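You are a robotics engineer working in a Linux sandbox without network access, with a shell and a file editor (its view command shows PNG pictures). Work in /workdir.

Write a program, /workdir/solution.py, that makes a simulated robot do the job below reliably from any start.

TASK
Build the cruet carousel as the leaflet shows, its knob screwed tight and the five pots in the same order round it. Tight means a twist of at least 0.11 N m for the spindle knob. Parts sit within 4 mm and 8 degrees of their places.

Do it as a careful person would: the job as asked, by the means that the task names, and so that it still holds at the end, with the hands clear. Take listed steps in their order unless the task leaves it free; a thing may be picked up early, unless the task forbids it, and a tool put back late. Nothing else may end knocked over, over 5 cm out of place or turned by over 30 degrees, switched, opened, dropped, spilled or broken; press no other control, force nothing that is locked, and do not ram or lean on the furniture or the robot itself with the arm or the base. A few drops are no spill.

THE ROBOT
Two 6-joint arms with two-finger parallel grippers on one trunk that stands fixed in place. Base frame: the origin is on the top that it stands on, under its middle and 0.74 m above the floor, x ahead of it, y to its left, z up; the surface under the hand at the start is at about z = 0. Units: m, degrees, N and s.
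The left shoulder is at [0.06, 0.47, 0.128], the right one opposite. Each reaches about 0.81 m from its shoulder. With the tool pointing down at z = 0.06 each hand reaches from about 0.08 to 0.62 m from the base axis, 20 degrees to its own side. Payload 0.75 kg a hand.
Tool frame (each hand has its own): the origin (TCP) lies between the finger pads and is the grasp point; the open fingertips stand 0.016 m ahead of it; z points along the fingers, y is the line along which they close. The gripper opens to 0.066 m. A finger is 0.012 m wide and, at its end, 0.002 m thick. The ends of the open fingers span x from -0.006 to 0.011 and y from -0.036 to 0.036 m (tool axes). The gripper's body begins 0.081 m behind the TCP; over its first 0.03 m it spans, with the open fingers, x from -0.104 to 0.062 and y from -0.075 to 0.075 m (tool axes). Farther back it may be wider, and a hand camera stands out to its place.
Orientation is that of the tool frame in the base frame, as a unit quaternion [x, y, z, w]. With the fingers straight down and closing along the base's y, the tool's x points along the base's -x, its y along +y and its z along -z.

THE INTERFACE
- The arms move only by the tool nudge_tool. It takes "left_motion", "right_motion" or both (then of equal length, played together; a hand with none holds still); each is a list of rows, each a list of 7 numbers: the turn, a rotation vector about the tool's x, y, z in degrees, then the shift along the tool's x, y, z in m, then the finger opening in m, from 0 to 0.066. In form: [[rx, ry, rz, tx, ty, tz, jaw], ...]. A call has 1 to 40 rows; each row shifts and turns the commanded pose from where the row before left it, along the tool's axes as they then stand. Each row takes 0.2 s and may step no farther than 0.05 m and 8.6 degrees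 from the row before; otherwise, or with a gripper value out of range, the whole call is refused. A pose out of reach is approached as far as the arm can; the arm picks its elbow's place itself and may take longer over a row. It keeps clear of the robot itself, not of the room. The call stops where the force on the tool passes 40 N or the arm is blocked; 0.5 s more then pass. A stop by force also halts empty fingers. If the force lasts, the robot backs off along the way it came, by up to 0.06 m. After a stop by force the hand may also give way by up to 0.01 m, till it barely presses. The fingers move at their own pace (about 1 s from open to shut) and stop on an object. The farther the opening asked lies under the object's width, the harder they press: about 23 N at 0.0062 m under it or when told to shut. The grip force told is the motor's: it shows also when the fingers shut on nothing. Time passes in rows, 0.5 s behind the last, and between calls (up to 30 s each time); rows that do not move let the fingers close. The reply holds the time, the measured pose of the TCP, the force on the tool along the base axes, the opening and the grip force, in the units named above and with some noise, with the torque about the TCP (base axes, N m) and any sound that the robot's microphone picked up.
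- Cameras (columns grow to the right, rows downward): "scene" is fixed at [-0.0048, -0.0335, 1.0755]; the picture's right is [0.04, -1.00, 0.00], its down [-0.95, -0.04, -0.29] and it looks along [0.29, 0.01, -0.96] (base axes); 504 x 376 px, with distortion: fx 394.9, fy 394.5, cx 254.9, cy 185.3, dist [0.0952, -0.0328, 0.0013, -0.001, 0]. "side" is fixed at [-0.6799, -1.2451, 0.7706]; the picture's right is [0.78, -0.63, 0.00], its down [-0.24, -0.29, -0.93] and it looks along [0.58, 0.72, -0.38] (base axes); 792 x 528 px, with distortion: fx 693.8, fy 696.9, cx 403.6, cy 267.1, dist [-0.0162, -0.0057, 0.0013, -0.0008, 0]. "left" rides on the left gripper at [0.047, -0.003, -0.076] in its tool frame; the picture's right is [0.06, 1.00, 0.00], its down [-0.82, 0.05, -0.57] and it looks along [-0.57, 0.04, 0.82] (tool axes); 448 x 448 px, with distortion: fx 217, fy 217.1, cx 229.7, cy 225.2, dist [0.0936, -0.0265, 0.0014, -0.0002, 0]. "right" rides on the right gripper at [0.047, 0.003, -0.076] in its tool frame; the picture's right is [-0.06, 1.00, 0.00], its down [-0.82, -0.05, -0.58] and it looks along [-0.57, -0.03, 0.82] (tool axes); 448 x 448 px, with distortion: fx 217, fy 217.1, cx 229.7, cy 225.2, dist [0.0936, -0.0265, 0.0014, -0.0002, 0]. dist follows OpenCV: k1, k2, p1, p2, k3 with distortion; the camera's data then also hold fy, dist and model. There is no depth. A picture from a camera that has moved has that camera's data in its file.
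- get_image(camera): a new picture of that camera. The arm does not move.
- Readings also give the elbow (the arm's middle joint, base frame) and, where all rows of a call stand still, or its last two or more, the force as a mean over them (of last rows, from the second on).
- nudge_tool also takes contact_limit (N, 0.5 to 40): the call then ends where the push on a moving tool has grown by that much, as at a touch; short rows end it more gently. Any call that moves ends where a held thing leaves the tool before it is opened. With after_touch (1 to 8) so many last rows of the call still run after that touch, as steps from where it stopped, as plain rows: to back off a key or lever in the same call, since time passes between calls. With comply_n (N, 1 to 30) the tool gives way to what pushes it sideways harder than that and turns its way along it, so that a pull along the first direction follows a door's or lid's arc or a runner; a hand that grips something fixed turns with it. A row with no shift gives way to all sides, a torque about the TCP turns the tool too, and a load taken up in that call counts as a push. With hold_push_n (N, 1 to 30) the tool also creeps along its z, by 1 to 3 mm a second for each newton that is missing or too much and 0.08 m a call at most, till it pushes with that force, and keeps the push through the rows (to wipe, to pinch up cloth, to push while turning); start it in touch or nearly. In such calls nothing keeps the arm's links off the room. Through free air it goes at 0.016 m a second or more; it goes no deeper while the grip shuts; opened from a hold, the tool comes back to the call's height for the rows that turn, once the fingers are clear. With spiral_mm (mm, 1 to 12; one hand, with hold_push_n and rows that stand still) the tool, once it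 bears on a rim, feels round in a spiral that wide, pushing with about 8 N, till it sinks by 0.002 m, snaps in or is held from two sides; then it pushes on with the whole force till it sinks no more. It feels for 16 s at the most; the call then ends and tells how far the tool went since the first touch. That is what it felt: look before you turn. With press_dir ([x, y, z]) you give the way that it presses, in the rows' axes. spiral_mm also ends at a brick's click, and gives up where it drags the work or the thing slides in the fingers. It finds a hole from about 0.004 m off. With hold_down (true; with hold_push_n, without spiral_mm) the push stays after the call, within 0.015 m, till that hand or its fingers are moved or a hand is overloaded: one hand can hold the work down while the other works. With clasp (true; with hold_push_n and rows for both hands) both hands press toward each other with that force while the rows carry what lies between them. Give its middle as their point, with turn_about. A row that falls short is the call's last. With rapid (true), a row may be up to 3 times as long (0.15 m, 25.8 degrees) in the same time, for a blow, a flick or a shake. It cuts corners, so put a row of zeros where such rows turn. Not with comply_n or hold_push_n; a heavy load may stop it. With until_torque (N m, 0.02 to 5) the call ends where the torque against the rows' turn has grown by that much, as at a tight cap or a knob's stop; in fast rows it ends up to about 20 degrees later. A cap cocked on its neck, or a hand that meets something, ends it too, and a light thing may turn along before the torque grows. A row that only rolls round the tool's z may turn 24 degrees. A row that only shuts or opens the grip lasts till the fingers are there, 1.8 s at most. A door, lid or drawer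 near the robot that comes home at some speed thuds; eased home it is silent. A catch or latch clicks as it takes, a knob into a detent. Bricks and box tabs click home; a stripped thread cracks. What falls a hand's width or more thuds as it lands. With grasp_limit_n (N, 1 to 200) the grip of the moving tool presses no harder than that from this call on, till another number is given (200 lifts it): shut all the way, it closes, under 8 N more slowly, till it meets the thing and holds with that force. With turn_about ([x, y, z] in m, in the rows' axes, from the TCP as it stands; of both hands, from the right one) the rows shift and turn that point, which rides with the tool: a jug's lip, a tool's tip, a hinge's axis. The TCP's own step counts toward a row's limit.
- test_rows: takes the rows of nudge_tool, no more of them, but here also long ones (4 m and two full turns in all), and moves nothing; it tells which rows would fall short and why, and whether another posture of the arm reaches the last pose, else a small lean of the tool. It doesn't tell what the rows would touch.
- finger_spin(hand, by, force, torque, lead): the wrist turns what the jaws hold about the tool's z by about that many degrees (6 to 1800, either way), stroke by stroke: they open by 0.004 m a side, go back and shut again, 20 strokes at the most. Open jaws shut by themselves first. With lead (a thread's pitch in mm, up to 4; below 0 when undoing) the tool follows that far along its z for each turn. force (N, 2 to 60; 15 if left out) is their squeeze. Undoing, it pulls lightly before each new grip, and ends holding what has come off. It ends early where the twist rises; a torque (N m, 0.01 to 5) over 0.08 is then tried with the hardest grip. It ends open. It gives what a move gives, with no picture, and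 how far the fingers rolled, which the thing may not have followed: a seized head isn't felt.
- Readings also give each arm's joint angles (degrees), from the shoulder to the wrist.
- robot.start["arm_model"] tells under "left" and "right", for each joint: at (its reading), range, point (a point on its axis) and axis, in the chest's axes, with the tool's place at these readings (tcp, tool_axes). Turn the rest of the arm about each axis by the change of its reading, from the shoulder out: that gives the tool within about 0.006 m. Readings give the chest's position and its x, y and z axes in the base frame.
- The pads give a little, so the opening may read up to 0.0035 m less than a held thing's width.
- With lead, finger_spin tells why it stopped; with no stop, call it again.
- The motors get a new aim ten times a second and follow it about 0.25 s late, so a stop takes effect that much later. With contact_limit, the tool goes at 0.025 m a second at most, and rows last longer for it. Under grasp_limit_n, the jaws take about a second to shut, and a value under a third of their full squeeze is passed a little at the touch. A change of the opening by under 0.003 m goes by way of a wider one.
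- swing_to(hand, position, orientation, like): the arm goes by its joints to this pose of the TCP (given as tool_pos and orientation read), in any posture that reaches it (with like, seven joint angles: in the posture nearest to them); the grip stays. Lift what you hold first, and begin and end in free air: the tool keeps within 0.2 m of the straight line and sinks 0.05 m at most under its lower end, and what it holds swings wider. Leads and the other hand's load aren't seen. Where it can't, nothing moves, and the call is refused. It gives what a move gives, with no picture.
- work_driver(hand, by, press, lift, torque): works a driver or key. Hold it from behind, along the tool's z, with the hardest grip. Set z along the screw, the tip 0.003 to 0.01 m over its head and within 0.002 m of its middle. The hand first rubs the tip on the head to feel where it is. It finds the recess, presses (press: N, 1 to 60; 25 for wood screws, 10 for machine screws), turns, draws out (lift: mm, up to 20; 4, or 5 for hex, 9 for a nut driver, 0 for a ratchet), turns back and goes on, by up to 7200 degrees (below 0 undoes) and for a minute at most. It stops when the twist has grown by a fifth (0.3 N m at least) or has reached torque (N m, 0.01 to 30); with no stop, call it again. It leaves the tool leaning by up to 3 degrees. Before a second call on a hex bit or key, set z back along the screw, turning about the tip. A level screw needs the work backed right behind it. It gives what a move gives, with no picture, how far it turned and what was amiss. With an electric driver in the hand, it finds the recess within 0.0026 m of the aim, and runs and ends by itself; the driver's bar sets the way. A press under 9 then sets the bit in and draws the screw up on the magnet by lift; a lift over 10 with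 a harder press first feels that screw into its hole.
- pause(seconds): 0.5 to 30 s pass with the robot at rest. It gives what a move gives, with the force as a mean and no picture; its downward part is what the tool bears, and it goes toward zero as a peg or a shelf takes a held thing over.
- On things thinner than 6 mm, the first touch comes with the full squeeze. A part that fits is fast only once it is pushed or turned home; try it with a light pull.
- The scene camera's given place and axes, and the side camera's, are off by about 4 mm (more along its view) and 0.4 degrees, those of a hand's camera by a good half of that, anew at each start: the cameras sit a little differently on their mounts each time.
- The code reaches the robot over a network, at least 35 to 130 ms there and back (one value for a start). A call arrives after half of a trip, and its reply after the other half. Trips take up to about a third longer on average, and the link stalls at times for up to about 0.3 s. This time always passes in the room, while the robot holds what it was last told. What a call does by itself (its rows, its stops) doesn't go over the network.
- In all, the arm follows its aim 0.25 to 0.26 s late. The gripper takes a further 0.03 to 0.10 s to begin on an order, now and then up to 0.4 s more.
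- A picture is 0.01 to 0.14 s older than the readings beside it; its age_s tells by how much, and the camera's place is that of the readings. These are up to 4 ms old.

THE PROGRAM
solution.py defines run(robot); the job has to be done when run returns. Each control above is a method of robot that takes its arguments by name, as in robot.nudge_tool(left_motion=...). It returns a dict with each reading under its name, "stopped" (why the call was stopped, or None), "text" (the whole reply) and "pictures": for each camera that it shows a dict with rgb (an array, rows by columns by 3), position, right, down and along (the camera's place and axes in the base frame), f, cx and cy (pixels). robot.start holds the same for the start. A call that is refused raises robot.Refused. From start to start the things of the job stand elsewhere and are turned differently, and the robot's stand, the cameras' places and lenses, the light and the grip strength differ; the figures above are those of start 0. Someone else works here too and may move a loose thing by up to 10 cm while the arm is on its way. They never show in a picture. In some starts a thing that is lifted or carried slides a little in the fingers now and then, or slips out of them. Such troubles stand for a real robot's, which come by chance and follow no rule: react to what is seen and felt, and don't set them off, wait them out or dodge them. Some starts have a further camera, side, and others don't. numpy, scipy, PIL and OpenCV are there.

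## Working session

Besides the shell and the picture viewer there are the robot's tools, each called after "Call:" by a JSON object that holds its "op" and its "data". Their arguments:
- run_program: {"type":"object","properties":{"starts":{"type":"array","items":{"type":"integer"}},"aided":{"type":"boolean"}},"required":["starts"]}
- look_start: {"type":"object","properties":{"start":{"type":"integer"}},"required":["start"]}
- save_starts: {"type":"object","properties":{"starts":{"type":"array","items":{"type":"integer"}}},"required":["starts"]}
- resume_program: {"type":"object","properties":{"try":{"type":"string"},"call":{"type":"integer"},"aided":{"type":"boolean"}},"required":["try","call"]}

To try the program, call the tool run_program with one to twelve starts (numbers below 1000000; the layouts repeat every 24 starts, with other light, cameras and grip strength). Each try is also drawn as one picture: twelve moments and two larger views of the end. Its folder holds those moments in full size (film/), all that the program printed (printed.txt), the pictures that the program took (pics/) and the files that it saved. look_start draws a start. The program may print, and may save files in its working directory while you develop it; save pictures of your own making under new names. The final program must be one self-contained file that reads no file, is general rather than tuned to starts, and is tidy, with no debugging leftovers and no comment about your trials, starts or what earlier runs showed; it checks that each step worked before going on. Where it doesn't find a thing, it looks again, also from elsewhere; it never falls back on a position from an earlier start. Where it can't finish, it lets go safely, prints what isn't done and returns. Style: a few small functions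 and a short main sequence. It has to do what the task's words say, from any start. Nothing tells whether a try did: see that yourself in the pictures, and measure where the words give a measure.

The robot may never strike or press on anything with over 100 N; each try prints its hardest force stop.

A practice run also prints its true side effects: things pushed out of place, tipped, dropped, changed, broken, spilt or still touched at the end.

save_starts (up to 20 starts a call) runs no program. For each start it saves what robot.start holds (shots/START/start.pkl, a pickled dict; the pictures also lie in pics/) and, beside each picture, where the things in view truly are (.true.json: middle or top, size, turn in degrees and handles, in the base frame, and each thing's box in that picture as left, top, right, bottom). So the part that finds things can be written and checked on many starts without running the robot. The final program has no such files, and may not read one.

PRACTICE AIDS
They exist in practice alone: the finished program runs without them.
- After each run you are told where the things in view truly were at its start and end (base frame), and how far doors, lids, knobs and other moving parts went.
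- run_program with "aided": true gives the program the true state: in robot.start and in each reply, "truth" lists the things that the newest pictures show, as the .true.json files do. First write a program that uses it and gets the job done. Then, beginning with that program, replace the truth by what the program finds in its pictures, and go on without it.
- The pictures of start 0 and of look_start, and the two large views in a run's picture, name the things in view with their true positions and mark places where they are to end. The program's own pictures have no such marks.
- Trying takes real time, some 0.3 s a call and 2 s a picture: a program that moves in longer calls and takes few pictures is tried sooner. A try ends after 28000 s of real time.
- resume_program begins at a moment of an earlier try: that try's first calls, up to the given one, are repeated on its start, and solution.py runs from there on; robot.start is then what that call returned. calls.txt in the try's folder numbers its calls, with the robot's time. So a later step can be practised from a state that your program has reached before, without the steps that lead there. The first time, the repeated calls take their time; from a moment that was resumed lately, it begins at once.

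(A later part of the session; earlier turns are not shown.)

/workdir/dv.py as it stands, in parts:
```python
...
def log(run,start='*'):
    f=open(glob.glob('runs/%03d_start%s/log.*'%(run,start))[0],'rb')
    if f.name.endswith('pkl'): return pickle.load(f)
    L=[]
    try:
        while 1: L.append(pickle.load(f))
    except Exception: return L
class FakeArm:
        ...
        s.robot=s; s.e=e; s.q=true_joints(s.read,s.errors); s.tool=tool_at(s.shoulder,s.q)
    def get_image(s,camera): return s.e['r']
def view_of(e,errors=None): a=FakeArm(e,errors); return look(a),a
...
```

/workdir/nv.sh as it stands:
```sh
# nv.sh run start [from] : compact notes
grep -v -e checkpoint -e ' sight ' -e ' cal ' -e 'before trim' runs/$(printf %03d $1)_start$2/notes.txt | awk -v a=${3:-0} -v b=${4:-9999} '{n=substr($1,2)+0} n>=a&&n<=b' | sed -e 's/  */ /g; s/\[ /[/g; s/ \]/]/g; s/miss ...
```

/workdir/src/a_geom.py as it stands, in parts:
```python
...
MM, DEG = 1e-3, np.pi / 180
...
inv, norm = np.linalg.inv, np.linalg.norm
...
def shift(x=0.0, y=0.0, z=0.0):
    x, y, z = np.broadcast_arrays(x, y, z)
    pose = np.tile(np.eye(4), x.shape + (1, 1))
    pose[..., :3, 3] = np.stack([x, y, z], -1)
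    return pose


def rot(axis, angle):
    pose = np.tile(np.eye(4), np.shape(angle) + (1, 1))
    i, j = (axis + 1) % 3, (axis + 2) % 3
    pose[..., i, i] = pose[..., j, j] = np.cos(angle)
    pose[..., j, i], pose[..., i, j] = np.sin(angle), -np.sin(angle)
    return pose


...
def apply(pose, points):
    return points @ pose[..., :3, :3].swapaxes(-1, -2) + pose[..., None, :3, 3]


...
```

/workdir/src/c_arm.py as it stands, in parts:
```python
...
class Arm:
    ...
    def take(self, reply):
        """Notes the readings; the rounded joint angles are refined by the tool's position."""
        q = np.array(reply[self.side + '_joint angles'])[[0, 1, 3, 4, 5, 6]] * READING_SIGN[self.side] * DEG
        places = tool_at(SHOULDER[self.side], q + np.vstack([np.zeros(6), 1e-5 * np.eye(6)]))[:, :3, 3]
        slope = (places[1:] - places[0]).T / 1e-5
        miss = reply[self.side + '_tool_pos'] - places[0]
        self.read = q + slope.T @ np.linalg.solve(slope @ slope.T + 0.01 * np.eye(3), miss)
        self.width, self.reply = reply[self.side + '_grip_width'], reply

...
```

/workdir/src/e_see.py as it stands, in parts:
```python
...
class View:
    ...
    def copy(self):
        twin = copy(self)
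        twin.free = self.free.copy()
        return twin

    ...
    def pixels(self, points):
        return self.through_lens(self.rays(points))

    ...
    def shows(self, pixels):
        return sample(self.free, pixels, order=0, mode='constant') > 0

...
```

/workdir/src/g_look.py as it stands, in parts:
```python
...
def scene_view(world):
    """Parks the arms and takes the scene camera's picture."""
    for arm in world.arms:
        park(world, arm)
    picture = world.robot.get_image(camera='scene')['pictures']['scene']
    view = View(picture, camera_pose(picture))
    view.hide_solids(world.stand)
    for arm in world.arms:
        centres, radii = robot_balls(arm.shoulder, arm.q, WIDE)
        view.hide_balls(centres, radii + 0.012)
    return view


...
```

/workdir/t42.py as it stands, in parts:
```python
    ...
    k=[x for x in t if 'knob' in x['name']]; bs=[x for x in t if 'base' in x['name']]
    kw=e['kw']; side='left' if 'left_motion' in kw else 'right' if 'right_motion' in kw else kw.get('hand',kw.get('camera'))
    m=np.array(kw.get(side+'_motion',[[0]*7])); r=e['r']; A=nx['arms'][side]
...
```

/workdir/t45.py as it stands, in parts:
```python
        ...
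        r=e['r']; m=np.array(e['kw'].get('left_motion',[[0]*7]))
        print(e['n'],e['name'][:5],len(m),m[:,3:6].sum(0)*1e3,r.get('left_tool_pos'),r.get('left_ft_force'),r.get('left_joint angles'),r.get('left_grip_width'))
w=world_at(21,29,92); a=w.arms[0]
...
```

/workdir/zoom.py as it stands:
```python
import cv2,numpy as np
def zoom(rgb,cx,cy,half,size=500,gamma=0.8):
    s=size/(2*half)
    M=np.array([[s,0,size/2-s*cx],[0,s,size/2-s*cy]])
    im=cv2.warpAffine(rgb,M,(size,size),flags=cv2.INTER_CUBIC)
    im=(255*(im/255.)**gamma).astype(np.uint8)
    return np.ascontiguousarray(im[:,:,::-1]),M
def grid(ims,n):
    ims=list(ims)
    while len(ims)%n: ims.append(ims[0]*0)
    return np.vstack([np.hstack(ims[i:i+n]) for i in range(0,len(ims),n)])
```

```bash
cd /workdir; ls runs/030_start124 | grep -v ckpt; for d in runs/030_*; do echo "== $d"; cat $d/printed.txt | head -5; grep -e TROUBLE -e ' twist ' $d/notes.txt | cut -c1-170; done
```

```text
calls.txt
film
film.png
log.seq
notes.txt
pics
printed.txt
solution.py
== runs/030_start124
#267 twist 0.04923 [0.1, 0.09, 0.12, 0.2, 0.16, 0.2]
== runs/030_start125
#296 twist 0.04188 [0.15, 0.15, 0.16, 0.19]
#327 TROUBLE the left arm was stopped: stopped in row 12 (left hand): the held thing left the tool; the commanded pose is now the measured one
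#331 TROUBLE the soy is not where it was
== runs/030_start126
#117 TROUBLE no grip on the roller is free
#305 twist 0.03998 [0.18, 0.15, 0.17, 0.16]
== runs/030_start127
#249 twist 0.0538 [0.11, 0.17, 0.17, 0.18, 0.19]
== runs/030_start133
#165 TROUBLE the roller does not sit in its place
#207 TROUBLE the base is not where it was
#329 twist 0.05867 [0.02, 0.03, -0.0, -0.05]
#341 twist 0.05867 [0.1, 0.14, 0.2, 0.21]
== runs/030_start136
#94 TROUBLE the roller is not where it was
#288 twist 0.05279 [0.14, 0.17, 0.18, 0.16]
== runs/030_start137
#286 twist 0.03387 [0.12, 0.16, 0.21, 0.2]
== runs/030_start138
#253 twist 0.0293 [0.13, 0.19, 0.21, 0.19]
== runs/030_start140
#280 twist 0.05326 [0.18, 0.15, 0.15, 0.17, 0.15, 0.13, 0.42]
#370 TROUBLE the lid is not where it was
== runs/030_start141
#285 twist 0.06323 [0.1, 0.12, 0.16, 0.19, 0.16, 0.19]
#325 TROUBLE the left arm was stopped: out of reach
#392 TROUBLE the platter is not where it was
```

View /workdir/runs/030_start136/film.png

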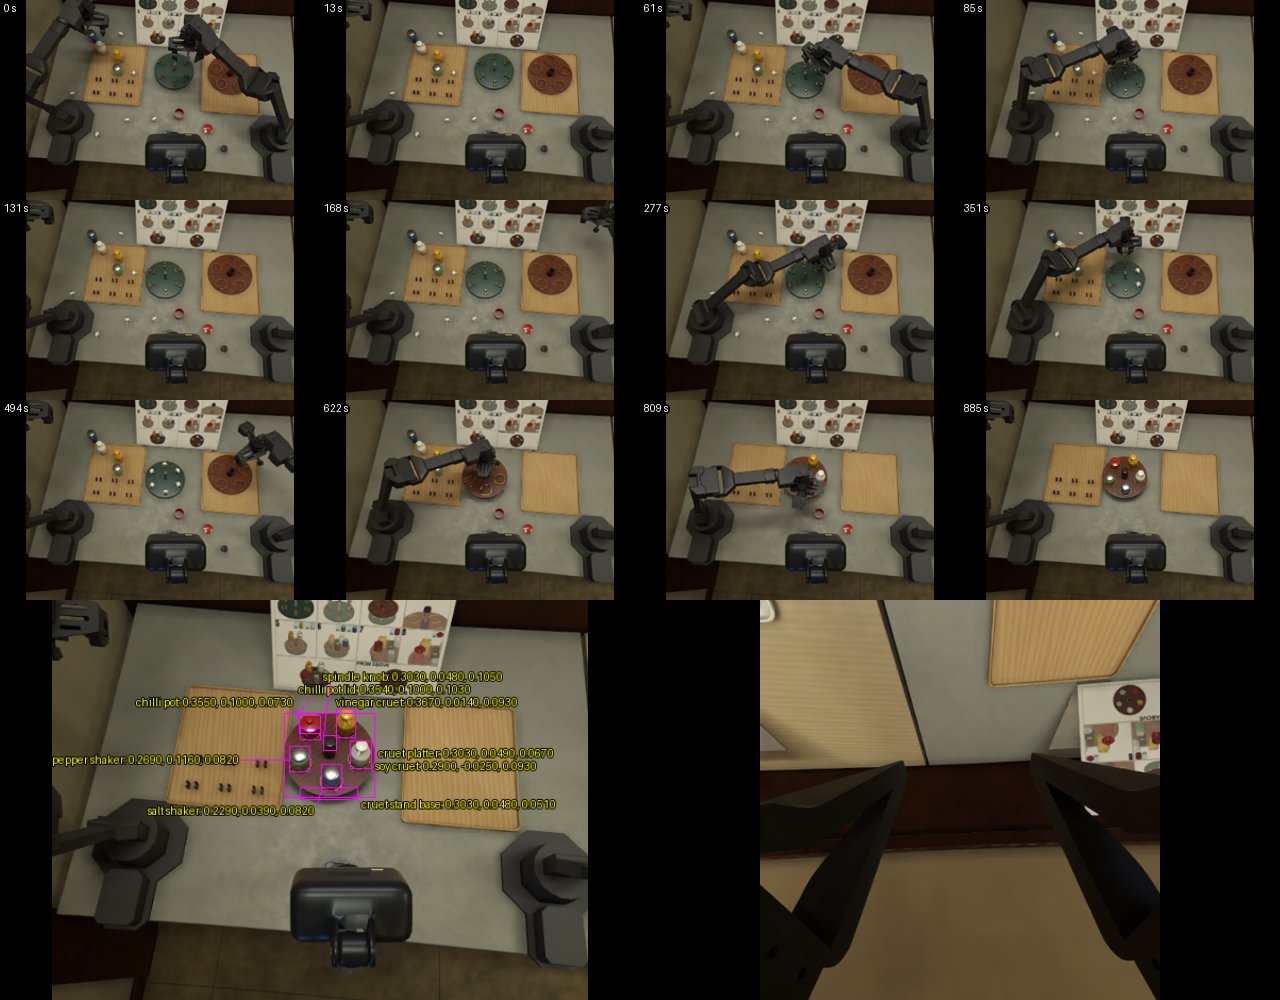

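```bash
cd /workdir; cat > t62.py <<'E'
from dv import *
from wa import *
import sys
# rectified leaflet from the hand view that shows most of it
tiles=[]
for st in (124,125,126,127,133,136,137,138,140,141):
    L=log(30,st); best=None
    for e in L:
        if e['name']!='get_image' or e['kw']['camera']=='scene' or not any(k=='leaflet' for k,_,_ in e.get('things',[])): continue
        pose=[p for k,p,_ in e['things'] if k=='leaflet'][0]
        v,a=view_of(e)
        F=pose@rot(1,-62*DEG)@shift(151*MM)
        g=np.stack(np.meshgrid(np.linspace(0.01,-0.14,150),np.linspace(0.05,-0.16,210),0,indexing='ij'),-1)[:,:,0]
        P=apply(F,g.reshape(-1,3)); px=v.pixels(P[::97]); sh=v.shows(px).mean()
        d=norm(P.mean(0)-v.pose[:3,3]); c=abs(((P.mean(0)-v.pose[:3,3])/d)@F[:3,2])
        sc=sh**4*c/d
        if best is None or sc>best[0]: best=(sc,v,P)
    sc,v,P=best
    px=v.pixels(P).reshape(150,210,2).astype(np.float32)
    t=cv2.resize(cv2.remap(v.picture['rgb'],px,None,cv2.INTER_CUBIC),(315,225),interpolation=cv2.INTER_CUBIC)
    cv2.putText(t,str(st),(3,15),0,0.5,(255,0,0),1); tiles.append(t)
tiles+= [0*tiles[0]]*2
cv2.imwrite('v/c.png',np.vstack([np.hstack(tiles[i:i+4]) for i in (0,4,8)])[...,::-1])
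E
python t62.py; sh nv.sh 30 141 312 345; echo; sh nv.sh 30 141 380 402; echo; sh nv.sh 30 133 150 215
```

```text
#313 held soy 0.5862 [-0.39 -0.36 0.][-1.03 -0.09 2.02]
#313 refit platter 1 359 [-0.9 0.07 -0.02][2.24 -1.44 0.06]
#314 hover error [0.09 0.23 -0.01][0. 0.6 -1.74]
#315 put error [-0.18 0.07 -0.13][-0.2 0.36 -0.54]
#319 refit platter 1 148 [-0.21 0.4 0.19][-0.15 0.22 0.18]
#319 askew 0.7879 0.4832 [8.16 -13.34 -117.74][9.44 -4.48 5.01]
#319 seated soy 0.7879 [-0.55 -0.24 -0.06][-0.02 0.19 -0.16] 0.5969
#321 choice pepper left 1.814 0.046 9.85 True
#323 pick change [0.09 -0.04 2.9][-0.12 -0.33 0.09]
#325 TROUBLE the left arm was stopped: out of reach
#330 choice pepper left 2.37 0.046 19.9 True
#332 pick change [-0.07 -0.02 -6.17][-1.73 0.35 -0.]
#334 pick error [-0.14 0.04 -0.09][-0.57 -0.23 -0.13]
#335 width 0.0443
#337 held pepper 0.6931 [0.37 -0.23 0.13][-1.81 -0.5 0.47]
#337 refit platter 0.9821 447 [0.59 0.24 -0.07][-2.2 -1.16 -0.77]
#338 hover error [0.25 -0.23 -0.44][0.15 0.78 -0.33]
#339 put error [-0.05 -0.04 -0.04][-0.1 0.23 -1.11]
#343 refit platter 0.8923 195 [0.83 -0.33 0.59][0.43 1.12 -0.5]
#343 askew 0.7756 0.5852 [-14.27 1.16 -85.53][-8.51 -2.76 5.36]
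#343 seated pepper 0.7756 [0.34 -0.25 -1.73][0.73 0.74 0.08] 0.4258
#345 choice salt left -0.4795 0.046 0.1375 True

#381 pick error [0.32 0.24 0.2][-2.53 0.2 -0.58]
#382 width 0.0141
#384 held lid 0.6376 [-1.26 1.15 0.73][2.3 0.4 -5.44]
#384 refit platter 0.9216 102 [-0.19 0.34 -0.06][-1.21 -3.09 -0.8]
#384 chilli 0.6048 [-0.54 0.05 6.14][0.82 -1.84 0.24]
#387 hover error [0.26 -0.14 -0.02][-0.43 0.32 0.32]
#388 put error [0.56 -0.11 -0.2][0.5 0.95 0.3]
#392 refit platter 0.9259 27 [0. -0. -0.34][-0.29 0.47 -0.09]
#392 TROUBLE the platter is not where it was
#399 refit platter 0.95 100 [0.78 -0.26 0.02][2.21 2.01 -1.58]
#401 refit platter 1 74 [0.24 -0.09 0.24][0.3 0.71 -1.59]
#401 seated pepper 0.7006 [0.08 0.05 -2.06][0.68 -0.88 -0.05] 0.09216
#401 seated lid 0.7772 [-0.73 2.13 -0.18][-0.11 -0.41 -0.04] 2.249
#401 seated salt 0.7603 [0.3 -0.23 5.98][1.57 1.02 -0.08] 0.3775
#401 seated vinegar 0.6844 [0.23 -0.29 -3.86][-2.68 1.83 -0.08] 0.3724
#401 seated soy 0.7884 [-0.24 -0.28 0.84][-0.32 2.59 -0.27] 0.3686

#151 held roller 0.6109 [-0. 0.82 -0.22][0.13 0.48 1.33]
#151 refit base 0.6768 622 [0.09 0.13 0.][-0.04 -0.94 0.48]
#155 hover error [0.25 0.27 0.16][-0.41 0.69 1.33]
#156 put error [0.08 0.07 0.12][-0.56 -0.17 -0.01]
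#160 refit base 0.6705 522 [-0.14 0.1 0.03][0.63 0.09 0.56]
#160 seated roller 0.4182 [-1.83 -1.95 -0.2][0.13 -0.6 -0.27] 2.68
#163 refit base 0.6339 519 [-0.19 0.26 0.21][0.27 0.78 -0.02]
#163 seated roller 0.4467 [0.19 -0.64 -1.07][-0.49 -0.49 -0.01] 1.261
#163 seated roller 0.4395 [-0.44 0.19 -25.37][-0.45 -1.56 0.04] 25.38
#163 seated roller 0.4042 [0.35 -1.1 0.53][-1.35 0.27 0.05] 1.274
#163 seated roller 0.4952 [-1.66 -1.67 -3.02][-0.2 0.36 -0.02] 3.827
#163 seated roller 0.4217 [1.31 -0.24 2.8][0.41 -0.36 -0.16] 3.096
#163 seated roller 0.5473 [1.39 1.74 4.49][-0.63 -0.23 0.] 5.012
#165 refit base 0.6437 494 [0.22 -0.17 0.06][0.16 -0.34 -0.46]
#165 seated roller 0.4937 [0.52 -0.21 -25.25][-0.57 -1.93 0.15] 25.25
#165 TROUBLE the roller does not sit in its place
#168 refit base 0.6929 560 [-0.03 0.02 -0.16][-0.96 0.24 0.2]
#168 choice roller left 1.725 0.024 0.0712 True
#170 pick change [-0.09 0.02 -3.24][-0.59 0.82 0.37]
#172 pick error [0.01 -0.07 -0.1][0.08 0.23 0.1]
#173 width 0.0226
#175 held roller 0.5303 [-0.01 -1.85 0.9][-0.61 -1.43 0.43]
#175 refit base 0.7978 366 [0.17 0.12 -0.17][-0.46 -0.05 -0.1]
#176 hover error [0.05 -0.3 -0.01][-0.2 -0.98 0.71]
#177 put error [-0.63 -0.11 0.07][0.74 0.56 7.31]
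#178 put again [-0.42 -0.51 0.27][0.66 0.21 6.78]
#180 held roller 0.4573 [0.13 32.05 0.65][-1.7 0.67 -6.51]
#180 refit base 0.752 383 [0.14 0.1 -0.][-0.22 0.16 0.17]
#182 held roller 0.4527 [-0.05 6.81 -0.05][0.45 0.8 -0.55]
#182 refit base 0.7156 640 [0.05 -0.18 0.16][0.71 0.53 -0.11]
#183 hover error [0.34 -0.14 0.01][0.79 0.33 0.17]
#184 put error [0.05 -0.41 -0.04][0. 1.18 0.48]
#188 refit base 0.6777 543 [-0.06 -0.14 0.03][0.36 -0.18 0.18]
#188 seated roller 0.3684 [-1.6 0.36 0.43][-0.02 -0.9 -0.17] 1.693
#191 refit platter 0.9309 651 [0.06 0.16 -0.32][1.8 -0.74 -0.1]
#193 refit base 0.6052 542 [-0.13 0.2 0.12][0.84 -0.22 -0.03]
#193 seated roller 0.48 [0.37 -1.01 3.15][-0.91 0.16 0.02] 3.328
#193 seated roller 0.4647 [1.48 -0.26 3.08][-0.36 -1.77 0.07] 3.424
#193 seated roller 0.4279 [0.09 -0.33 -2.5][-1.55 0.04 0.1] 2.528
#193 seated roller 0.559 [-1.63 -1.72 -0.36][-0.29 0.34 0.01] 2.4
#193 seated roller 0.4425 [1.22 -0.33 -2.03][0.37 -0.78 0.01] 2.385
#193 seated roller 0.4714 [1.24 1.46 2.91][-0.39 -0.14 0.06] 3.486
#195 refit platter 0.9525 632 [0.49 0.13 0.04][0.02 0. 0.11]
#195 choice platter right 1.526 0.032 10 True
#197 refit platter 0.8397 755 [-0.05 0.31 -0.14][0.55 -0.49 1.08]
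#197 pick change [0. 0. -0.15][0.56 -0.5 0.]
#199 pick error [0.03 0.29 -0.23][0.08 -0.29 -0.09]
#200 width 0.0315
#202 held platter 0.6624 545 [0.09 -0.05 -0.15][0.55 0.42 1.51]
#204 hover error [-0.76 0.39 0.09][-0.93 0.2 -6.91]
#205 touch [-0.15 0.37 -0.][-0.41 -1.35 43.42]
#206 STOPPED nudge_tool stopped in row 2 (right hand): it sank and bears again, or is held from two sides; the commanded pose is now the measured one
#206 end [1.49 -0.49 0.26][-0.32 -0.58 29.36]
#207 TROUBLE the base is not where it was
#210 held platter 0.468 485 [-2.26 -4.58 -6.24][-0.62 2.01 -1.84]
#212 hover error [1.47 -0.57 -0.23][-0.01 -0.84 3.6]
#213 put error [1.06 -0.31 0.01][-1.44 0.28 3.94]
#214 put again [1.19 -0.61 0.1][0.1 2.29 2.66]
```

View /workdir/v/c.png

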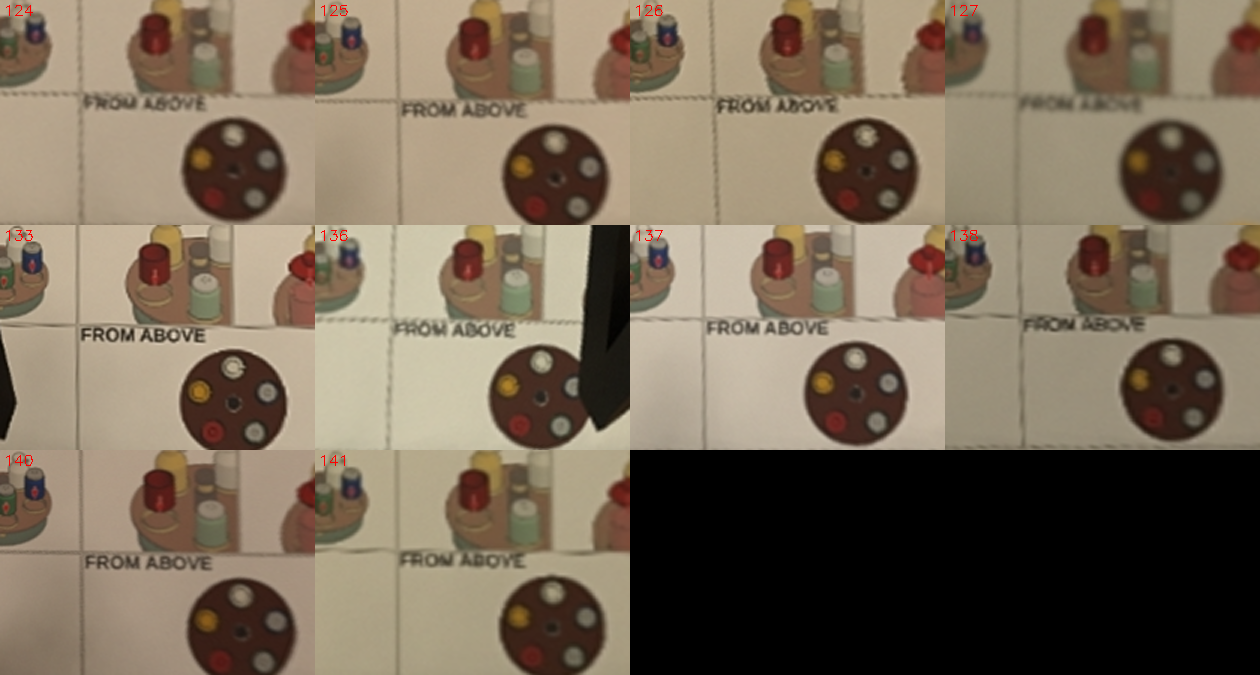

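```bash
cd /workdir; sh nv.sh 30 125 320 350; echo; sh nv.sh 27 74 318 338; echo; sh nv.sh 25 34 324 342; echo; sh nv.sh 30 126 112 135; echo;  sh nv.sh 30 140 366 380; echo; sh nv.sh 30 136 26 100 | grep -v sweep
```

```text
#321 choice soy left 2.02 0.046 19.99 True
#323 pick change [-0.24 -0.11 -3.37][0.03 -0.11 -0.47]
#325 pick error [0.46 0.16 -0.12][-0.94 0.37 0.3]
#326 width 0.0444
#327 STOPPED nudge_tool stopped in row 12 (left hand): the held thing left the tool; the commanded pose is now the measured one
#327 TROUBLE the left arm was stopped: stopped in row 12 (left hand): the held thing left the tool; the commanded pose is now the measured one
#331 TROUBLE the soy is not where it was
#335 sweep left [0.27 0.29 0.01] 601 ['chilli'] 
#337 sweep left [0.53 0.43 0.] 554 [] 
#339 sweep left [0.2 0.02 0.] 510 ['lid'] 
#341 sweep left [0.05 0.17 0.] 471 ['pepper'] 
#344 sweep right [0.21 -0.23 0.] 401 ['lid'] 
#346 sweep right [0.49 -0.38 0.] 350 [] 
#348 sweep right [0.05 -0.22 0.] 314 ['lid'] 
#350 sweep right [0.39 -0.02 0.05] 289 [] 

#318 pick change [0.05 -0.04 -1.56][0.85 -2.53 -0.63]
#320 pick error [-0.16 -0.05 -0.43][0.13 -0.29 0.02]
#321 width 0.0444
#322 STOPPED nudge_tool stopped in row 12 (left hand): the held thing left the tool; the commanded pose is now the measured one
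#322 TROUBLE the left arm was stopped: stopped in row 12 (left hand): the held thing left the tool; the commanded pose is now the measured one
#326 TROUBLE the soy is not where it was
#328 choice soy left 2.826 0.046 20.22 True
#330 pick change [0.1 -0. -3.26][-0.85 -0.93 -0.64]
#332 pick error [0.01 0.23 -0.][-0.65 1.03 -0.26]
#333 width 0.0446
#335 held soy 0.5354 [-0.02 -1.92 0.01][-4.41 0.87 1.95]
#335 refit platter 0.9247 186 [0.18 0.38 -0.16][0.61 0.23 -0.55]
#336 hover error [0.11 -0.07 -0.04][0.5 0.81 -1.88]
#337 put error [-0.19 -0.15 -0.1][0.73 0.17 0.09]

#324 pick change [-0.1 0.01 -6.66][-1.15 -0.03 -0.05]
#326 pick error [0.12 0.03 -0.1][0.09 0.36 -0.9]
#327 width 0.0443
#328 STOPPED nudge_tool stopped in row 11 (left hand): the held thing left the tool; the commanded pose is now the measured one
#328 TROUBLE the left arm was stopped: stopped in row 11 (left hand): the held thing left the tool; the commanded pose is now the measured one
#332 TROUBLE the pepper is not where it was
#334 choice pepper left -0.3042 0.046 0.03751 True
#336 pick change [-0.01 -0.04 -5.15][-0.86 -0.37 -0.21]
#338 pick error [-0.34 -0.13 -0.29][-0.96 -0.33 0.71]
#339 width 0.044
#341 held pepper 0.6495 [0.56 0.17 -0.][-1.62 0.01 0.68]
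#341 refit platter 0.9308 419 [0.65 0.11 -0.04][-2.45 -0.37 -0.63]

#112 hover error [0.25 -0.12 0.03][0.12 0.94 0.69]
#113 put error [0.16 -0.17 0.4][0.28 0.75 -0.57]
#117 refit base 0.7857 378 [-0.28 -0.08 0.07][-0.84 -0.2 1.54]
#117 seated roller 0.4981 [-3.78 -0.3 0.99][0.44 0.07 -0.04] 3.921
#117 TROUBLE no grip on the roller is free
#120 choice roller left 5.696 0.024 0.07452 True
#122 pick change [-0.03 0.04 -1.1][0.96 -0.04 0.73]
#124 pick error [-0.05 0.07 0.49][1.61 -0.52 -0.67]
#125 width 0.0226
#127 held roller 0.5304 [0.05 -3.46 -0.36][-2.43 -0.58 2.9]
#127 refit base 0.8431 325 [-0.05 0.03 -0.32][-0.47 0.28 -1.69]
#129 hover error [-0.07 -0.14 -0.02][-0.07 0.31 -1.14]
#130 put error [-0.17 -0.04 -0.09][0.13 0.27 -1.01]
#134 refit base 0.7667 403 [-0. 0. 0.35][-1.29 1.2 -1.31]
#134 seated roller 0.4592 [-2.44 3.66 0.06][0.58 0.21 -0.33] 4.405

#368 choice lid right 1.929 0.015 10 True
#370 TROUBLE the lid is not where it was
#374 choice lid right 0.6569 0.015 9.907 True
#376 pick change [-0.1 -0. 0.21][-0.47 0.97 -0.01]
#378 pick error [0.03 0.25 0.08][-0.44 -0.78 -0.2]
#379 width 0.014

#94 refit base 0.892 463 [-0.02 0.33 -0.61][-1.23 -1.76 0.63]
#94 TROUBLE the roller is not where it was
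#96 refit base 0.8883 412 [0.09 0.05 -0.03][-1.62 1.54 -0.09]
#96 choice roller left 3.206 0.024 0.01749 True
#98 pick change [0.05 0.01 -3.58][-0.94 0.46 -0.1]
#100 pick error [-0.02 -0.04 0.11][0.25 0.3 -0.26]
```

```bash
cd /workdir; cat > t63.py <<'E'
from dv import *
for run,st,n in ((30,125,327),(27,74,322),(25,34,328),(27,89,166)):
    L=log(run,st); d={e['n']:e for e in L}
    e=d[n]; side='left' if 'left_motion' in e['kw'] else 'right'
    print(run,st,'before',d[n-1]['r'][side+'_tool_pos'],'after',e['r'][side+'_tool_pos'],len(e['kw'][side+'_motion']),e['r']['text'][-330:].replace('\n',' | '))
    kind=d[n-1]['arms'][side]['held'] or e['arms'][side]['held']
    for m in range(n,n+22):
        if m in d: 
            p=[(np.round(p[:3,3],3).tolist(),round(np.degrees(np.arccos(np.clip(p[2,2],-1,1))))) for k,p,f in d[m]['things'] if k==kind]
            if m==n or p!=last: print('  ',m,kind,p)
            last=p
L=log(30,141); d={e['n']:e for e in L}
print(d[325]['r']['text'][-600:], d[325]['kw'], d[324]['r']['left_joint angles'], d[325]['r']['left_joint angles'])
E
python t63.py
```

```text
30 125 before [0.238, 0.3269, 0.0517] after [0.2708, 0.2947, 0.1323] 28 0.2, 104.4, 2.8] | right_elbow: [0.0001, -0.4703, 0.4284] | left joints allow a turn about the tool's z of: [100.0, -250.0] | chest position: [-0.0001, -0.0002, 0.1279] | chest axes: [[1.0, 0.0, 0.0], [0.0, 1.0, 0.0], [0.0, 0.0, 1.0]] | stopped in row 12 (left hand): the held thing left the tool; the commanded pose is now the measured one
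   327 soy [([0.246, 0.328, 0.005], 0)]
   329 soy [([0.275, 0.296, 0.005], 0)]
   332 soy []
27 74 before [0.3678, 0.3048, 0.0506] after [0.3821, 0.2681, 0.151] 29 6.4, 0.6, 105.9, 0.2] | right_elbow: [-0.0015, -0.4692, 0.4272] | left joints allow a turn about the tool's z of: [170.0, -170.0] | chest position: [0.0, 0.0001, 0.128] | chest axes: [[1.0, 0.0, 0.0], [0.0, 1.0, 0.0], [0.0, 0.0, 1.0]] | stopped in row 12 (left hand): the held thing left the tool; the commanded pose is now the measured one
   322 soy [([0.357, 0.313, 0.003], 0)]
   324 soy [([0.372, 0.281, 0.005], 0)]
   327 soy [([0.351, 0.299, 0.005], 0)]
   329 soy [([0.35, 0.299, 0.004], 0)]
   331 soy [([0.35, 0.299, 0.003], 0)]
   338 soy [([0.273, -0.114, 0.05], 0)]
   340 soy [([0.272, -0.114, 0.05], 0)]
   342 soy [([0.273, -0.112, 0.05], 0)]
25 34 before [0.101, 0.1689, 0.0424] after [0.112, 0.1607, 0.1052] 33 8, -2.5, 103.4, -0.7] | right_elbow: [0.0006, -0.4696, 0.4296] | left joints allow a turn about the tool's z of: [180.0, -160.0] | chest position: [-0.0001, 0.0, 0.128] | chest axes: [[1.0, 0.0, 0.0], [0.0, 1.0, 0.0], [0.0, 0.0, 1.0]] | stopped in row 11 (left hand): the held thing left the tool; the commanded pose is now the measured one
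   328 pepper [([0.096, 0.177, -0.0], 0)]
   330 pepper [([0.107, 0.169, 0.0], 0)]
   333 pepper [([0.082, 0.174, 0.0], 0)]
   337 pepper [([0.081, 0.173, -0.0], 0)]
   346 pepper [([0.272, 0.094, 0.049], 0)]
   348 pepper [([0.271, 0.094, 0.05], 0)]
27 89 before [0.5049, -0.0415, 0.0289] after [0.4704, -0.0173, 0.1082] 17 8.6, 67.7, -27.9] | right_elbow: [0.2342, -0.2995, 0.3113] | right joints allow a turn about the tool's z of: [200.0, -140.0] | chest position: [0.0001, -0.0001, 0.128] | chest axes: [[1.0, 0.0, 0.0], [0.0, 1.0, 0.0], [0.0, 0.0, 1.0]] | stopped in row 9 (right hand): the held thing left the tool; the commanded pose is now the measured one
   166 knob [([0.501, -0.05, 0.0], 0)]
   168 knob [([0.469, -0.025, 0.0], 0)]
   171 knob []
nd out of reach, approached as far as the arm can: row 4 (row 4: the arm would meet the robot's body; short by 0.004 m and 0.0 degrees)
right_tool_pos: [0.3032, -0.4633, 0.4222]
right_orientation: [0.028, 0.981, 0.037, 0.186]
right_ft_force: [0.2, 0.5, -0.6]
right_torque: [0.0, 0.0, 0.03]
right_grip_width: 0.0661
right_grasp_force: 0.1
right_joint angles: [-2.0, -24.3, 0.0, 77.0, 4.5, 105.7, 3.2]
right_elbow: [-0.0079, -0.4672, 0.4297]
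left joints allow a turn about the tool's z of: [0.0, -70.0]
chest position: [0.0, -0.0, 0.1281]
chest axes: [[1.0, 0.0, 0.0], [0.0, 1.0, 0.0], [0.0, 0.0, 1.0]] {'left_motion': [[-0.00484335943301701, -0.04802889310872708, -0.05739329703672128, -0.00013286505799570136, -2.4617136260257633e-05, 0.009025306980013952, 0.066], [0.006989522831251581, -0.0011863235842680853, -0.0583749319875877, 5.9714304032731924e-05, -6.440721925518589e-05, 0.007300543196871148, 0.066], [0.00025374688465045863, -0.008433611402244275, -0.04884605111558313, 2.686502477877717e-05, -3.8331073897140966e-05, 0.005600698049397612, 0.066], [-0.0009625956395289437, -0.005585121062668981, -0.027929147483926876, 1.217340719217308e-05, -1.9202631654002822e-05, 0.0030599203957430952, 0.066]], 'contact_limit': 20.0} [98.3, -25.7, 0.0, 147.5, -3.6, 66.5, -22.6] [97.9, -23.4, 0.0, 150.5, -3.7, 61.2, -22.5]
```

```bash
cd /workdir; sh nv.sh 30 125 350 400; python - <<'E'
from dv import *
L=log(30,125); d={e['n']:e for e in L}
last=None
for m in range(327,420):
    p=[(np.round(p[:3,3],3).tolist(),round(np.degrees(np.arccos(np.clip(p[2,2],-1,1))))) for k,p,f in d[m]['things'] if k=='soy']
    if p!=last: print(m,p)
    last=p
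ims=[]
for n in (329,331,333,335):
    for m in (n,n+1):
        if d[m]['name']=='get_image':
            im=list(d[m]['r']['pictures'].values())[0]['rgb'].copy(); cv2.putText(im,str(m),(5,20),0,0.7,(255,0,0),2); ims.append(im); break
cv2.imwrite('v/c.png',np.hstack(ims[-3:])[...,::-1])
E
```

```text
#350 sweep right [0.39 -0.02 0.05] 289 [] 
#352 sweep right [0.33 -0.41 0.] 265 [] 
#354 sweep right [0.19 -0.38 0.] 239 ['lid'] 
#356 sweep right [0.63 -0.41 0.] 219 [] 
#358 sweep right [0.46 -0.01 0.] 204 [] 
#360 sweep right [0.36 -0.13 0.] 190 [] 
#363 sweep left [0.52 0.2 0.] 164 [] 
#365 sweep left [0.34 0.46 0.] 131 ['chilli', 'salt'] 
#367 sweep left [0.17 0.34 0.01] 97 ['chilli', 'soy', 'salt', 'pepper'] 
#369 choice soy left 2.019 0.046 19.75 True
#371 pick change [-0.6 0.11 -1.71][-0.24 0.2 -0.16]
#373 pick error [0.04 -0.36 -0.06][0.56 0.56 0.39]
#374 width 0.0443
#376 held soy 0.4585 [-0.12 -0.68 0.04][0.99 -0.36 0.49]
#376 refit platter 0.6383 188 [-0.35 0.25 -0.07][-0.22 1.39 -1.36]
#379 hover error [-0.33 -0.08 -0.13][0.51 0.42 -4.11]
#380 put error [-0.59 -0.26 -0.09][-0. -1.61 4.62]
#381 put again [-0.42 -0.26 0.15][0.97 -0.37 -1.65]
#385 refit platter 0.9746 118 [0.26 0.55 0.05][0.14 -1.57 -0.12]
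#385 askew 0.6831 0.5308 [0.14 -15.45 -147.33][2. -7.4 5.07]
#385 seated soy 0.6831 [-0.24 -0.33 -0.4][0.04 1.95 -0.51] 0.4055
#387 choice pepper left -0.07581 0.046 0.1374 True
#389 pick change [-0.15 -0.05 2.88][0.22 -0.37 -0.19]
#391 pick error [-0.41 0.16 0.27][0.77 0.13 -0.3]
#392 width 0.0441
#394 held pepper 0.6391 [0.37 0.47 -0.][0.3 0.37 -0.56]
#394 refit platter 0.9828 408 [0.65 -0.02 0.17][1.48 -1.25 0.47]
#398 hover error [-0.44 -0.54 0.1][-0.71 -1.28 2.37]
#399 put error [-0.42 -0.17 0.03][0.5 -0.72 -0.61]
327 [([0.246, 0.328, 0.005], 0)]
329 [([0.275, 0.296, 0.005], 0)]
332 []
368 [([0.233, 0.331, 0.005], 0)]
370 [([0.233, 0.331, 0.006], 0)]
372 [([0.233, 0.331, 0.005], 0)]
382 [([0.298, -0.093, 0.048], 0)]
384 [([0.296, -0.092, 0.05], 0)]
386 [([0.297, -0.092, 0.049], 0)]
395 [([0.298, -0.093, 0.049], 0)]
404 [([0.299, -0.093, 0.049], 0)]
413 [([0.298, -0.092, 0.049], 0)]
```

View /workdir/v/c.png

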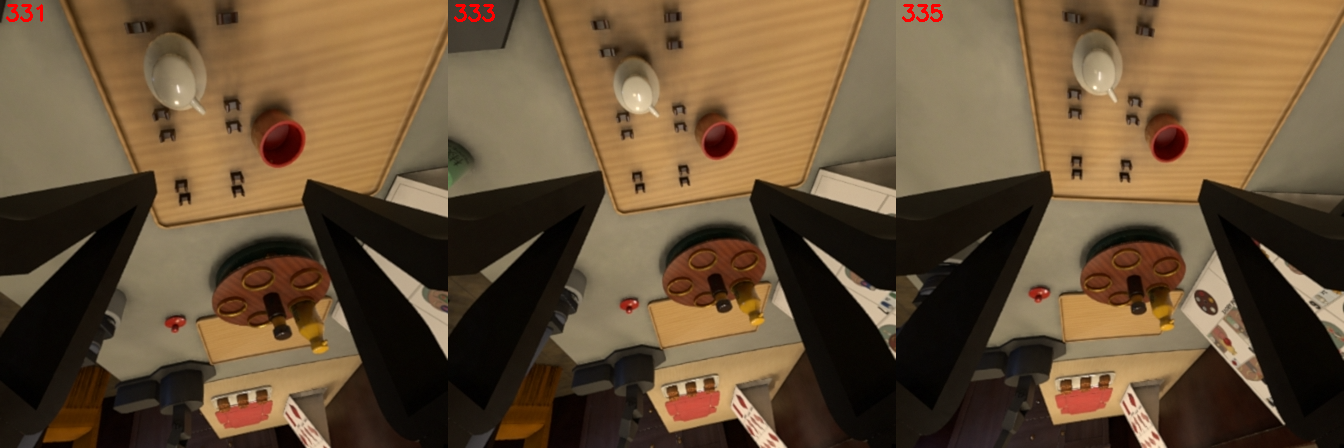

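```bash
cd /workdir; cat t39.py; python t39.py soy:30:125:331,333,335,367
```

```text
from wa import *
import wa
ims=[]
for spec in sys.argv[1:]:
  kind,run,st,ns=spec.split(':'); L=log(int(run),st); wa.log=lambda *a:L
  for n in map(int,ns.split(',')):
    w=world_at(int(run),st,n); e=[e for e in L if e['n']==n][0]; whole,a=view_of(e); v=shown=cleared(w,whole)
    floor=floor_at(w,TABLE); col=tint(v,floor); paint=PAINTS[kind]; cue=np.maximum(col@np.float32(paint.weights),paint.least); it=[]
    for t in w.loose(kind):
        if whole.share_of(t)>0.5:
            s=sight_of(w,whole,t)
            for vv,reach in ((s,0.014),(v,0.04)):
                sc,p=match(vv,kind,footing(w,t),reach,t.pose); print(n,'known',t.middle/MM,'share %.2f score %.2f'%(vv.share_of(t),sc),stands_out(vv,paint,col,cue,p,0.4),stands_out(vv,paint,col,cue,p,-2),'tilt %.0f'%(np.arccos(p[2,2])/DEG)); it.append(([SHAPES[kind]],p,(255,255,0)))
            shown=s
    for pl in spots(w,v,paint,cue,floor):
        sc,p=match(v,kind,pl,0.012 if kind=='roller' else 0.03)
        if sc>paint.sure-0.25+0.15*(kind=='roller'): print(n,'spot',pl/MM,'%.2f'%sc,stands_out(v,paint,col,cue,p,0.4),'tilt %.0f'%(np.arccos(p[2,2])/DEG)); it.append(([SHAPES[kind]],p,(255,0,255)))
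    ims.append(draw(shown,it,(224,160),160,500))
cv2.imwrite('v/c.png',grid(ims,min(3,len(ims))))Traceback (most recent call last):
  File "/workdir/t39.py", line 13, in <module>
    sc,p=match(vv,kind,footing(w,t),reach,t.pose); print(n,'known',t.middle/MM,'share %.2f score %.2f'%(vv.share_of(t),sc),stands_out(vv,paint,col,cue,p,0.4),stands_out(vv,paint,col,cue,p,-2),'tilt %.0f'%(np.arccos(p[2,2])/DEG)); it.append(([SHAPES[kind]],p,(255,255,0)))
         ~~~~~^^^^^^^^^^^^^^^^^^^^^^^^^^^^^^^^^^^
TypeError: match() missing 1 required positional argument: 'fallen'
```

View /workdir/v/c.png

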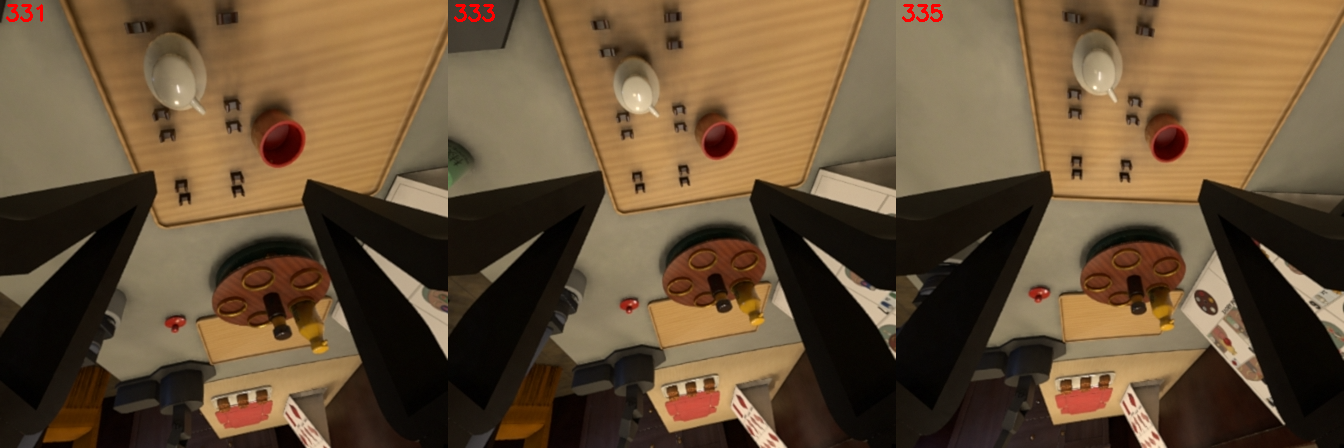

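```bash
cd /workdir; sed -i 's/reach,t.pose); print/reach,t.pose,True); print/; s/0.012 if kind==.roller. else 0.03)$/0.012 if kind=="roller" else 0.03,None,True)/' t39.py; sed -i "s/print(n,'spot',pl\/MM,'%.2f'%sc,/print(n,'spot',pl\/MM,'%.2f'%sc,'1s %.2f'%one_sidedness(v,SHAPES[kind],p),/" t39.py; python t39.py soy:30:125:331,333,335,367
```

```text
331 known [275.31 295.93  35.08] share 0.97 score 0.22 False False tilt 90
331 known [275.31 295.93  35.08] share 0.97 score 0.43 False False tilt 0
331 spot [360. 123.   0.] 0.23 1s 0.35 True tilt 88
331 spot [231.   318.     5.08] 0.73 1s 0.09 False tilt 0
333 spot [375. 114.   0.] 0.22 1s 0.27 False tilt 84
333 spot [231.   321.     5.11] 0.79 1s 0.07 False tilt 0
335 spot [414.  48.   0.] 0.24 1s 0.17 False tilt 88
335 spot [240.   318.     5.13] 0.74 1s 0.07 False tilt 0
367 spot [273.  -66.   49.7] 0.31 1s 0.02 False tilt 92
367 spot [231.   330.     5.14] 0.79 1s 0.03 True tilt 0
```

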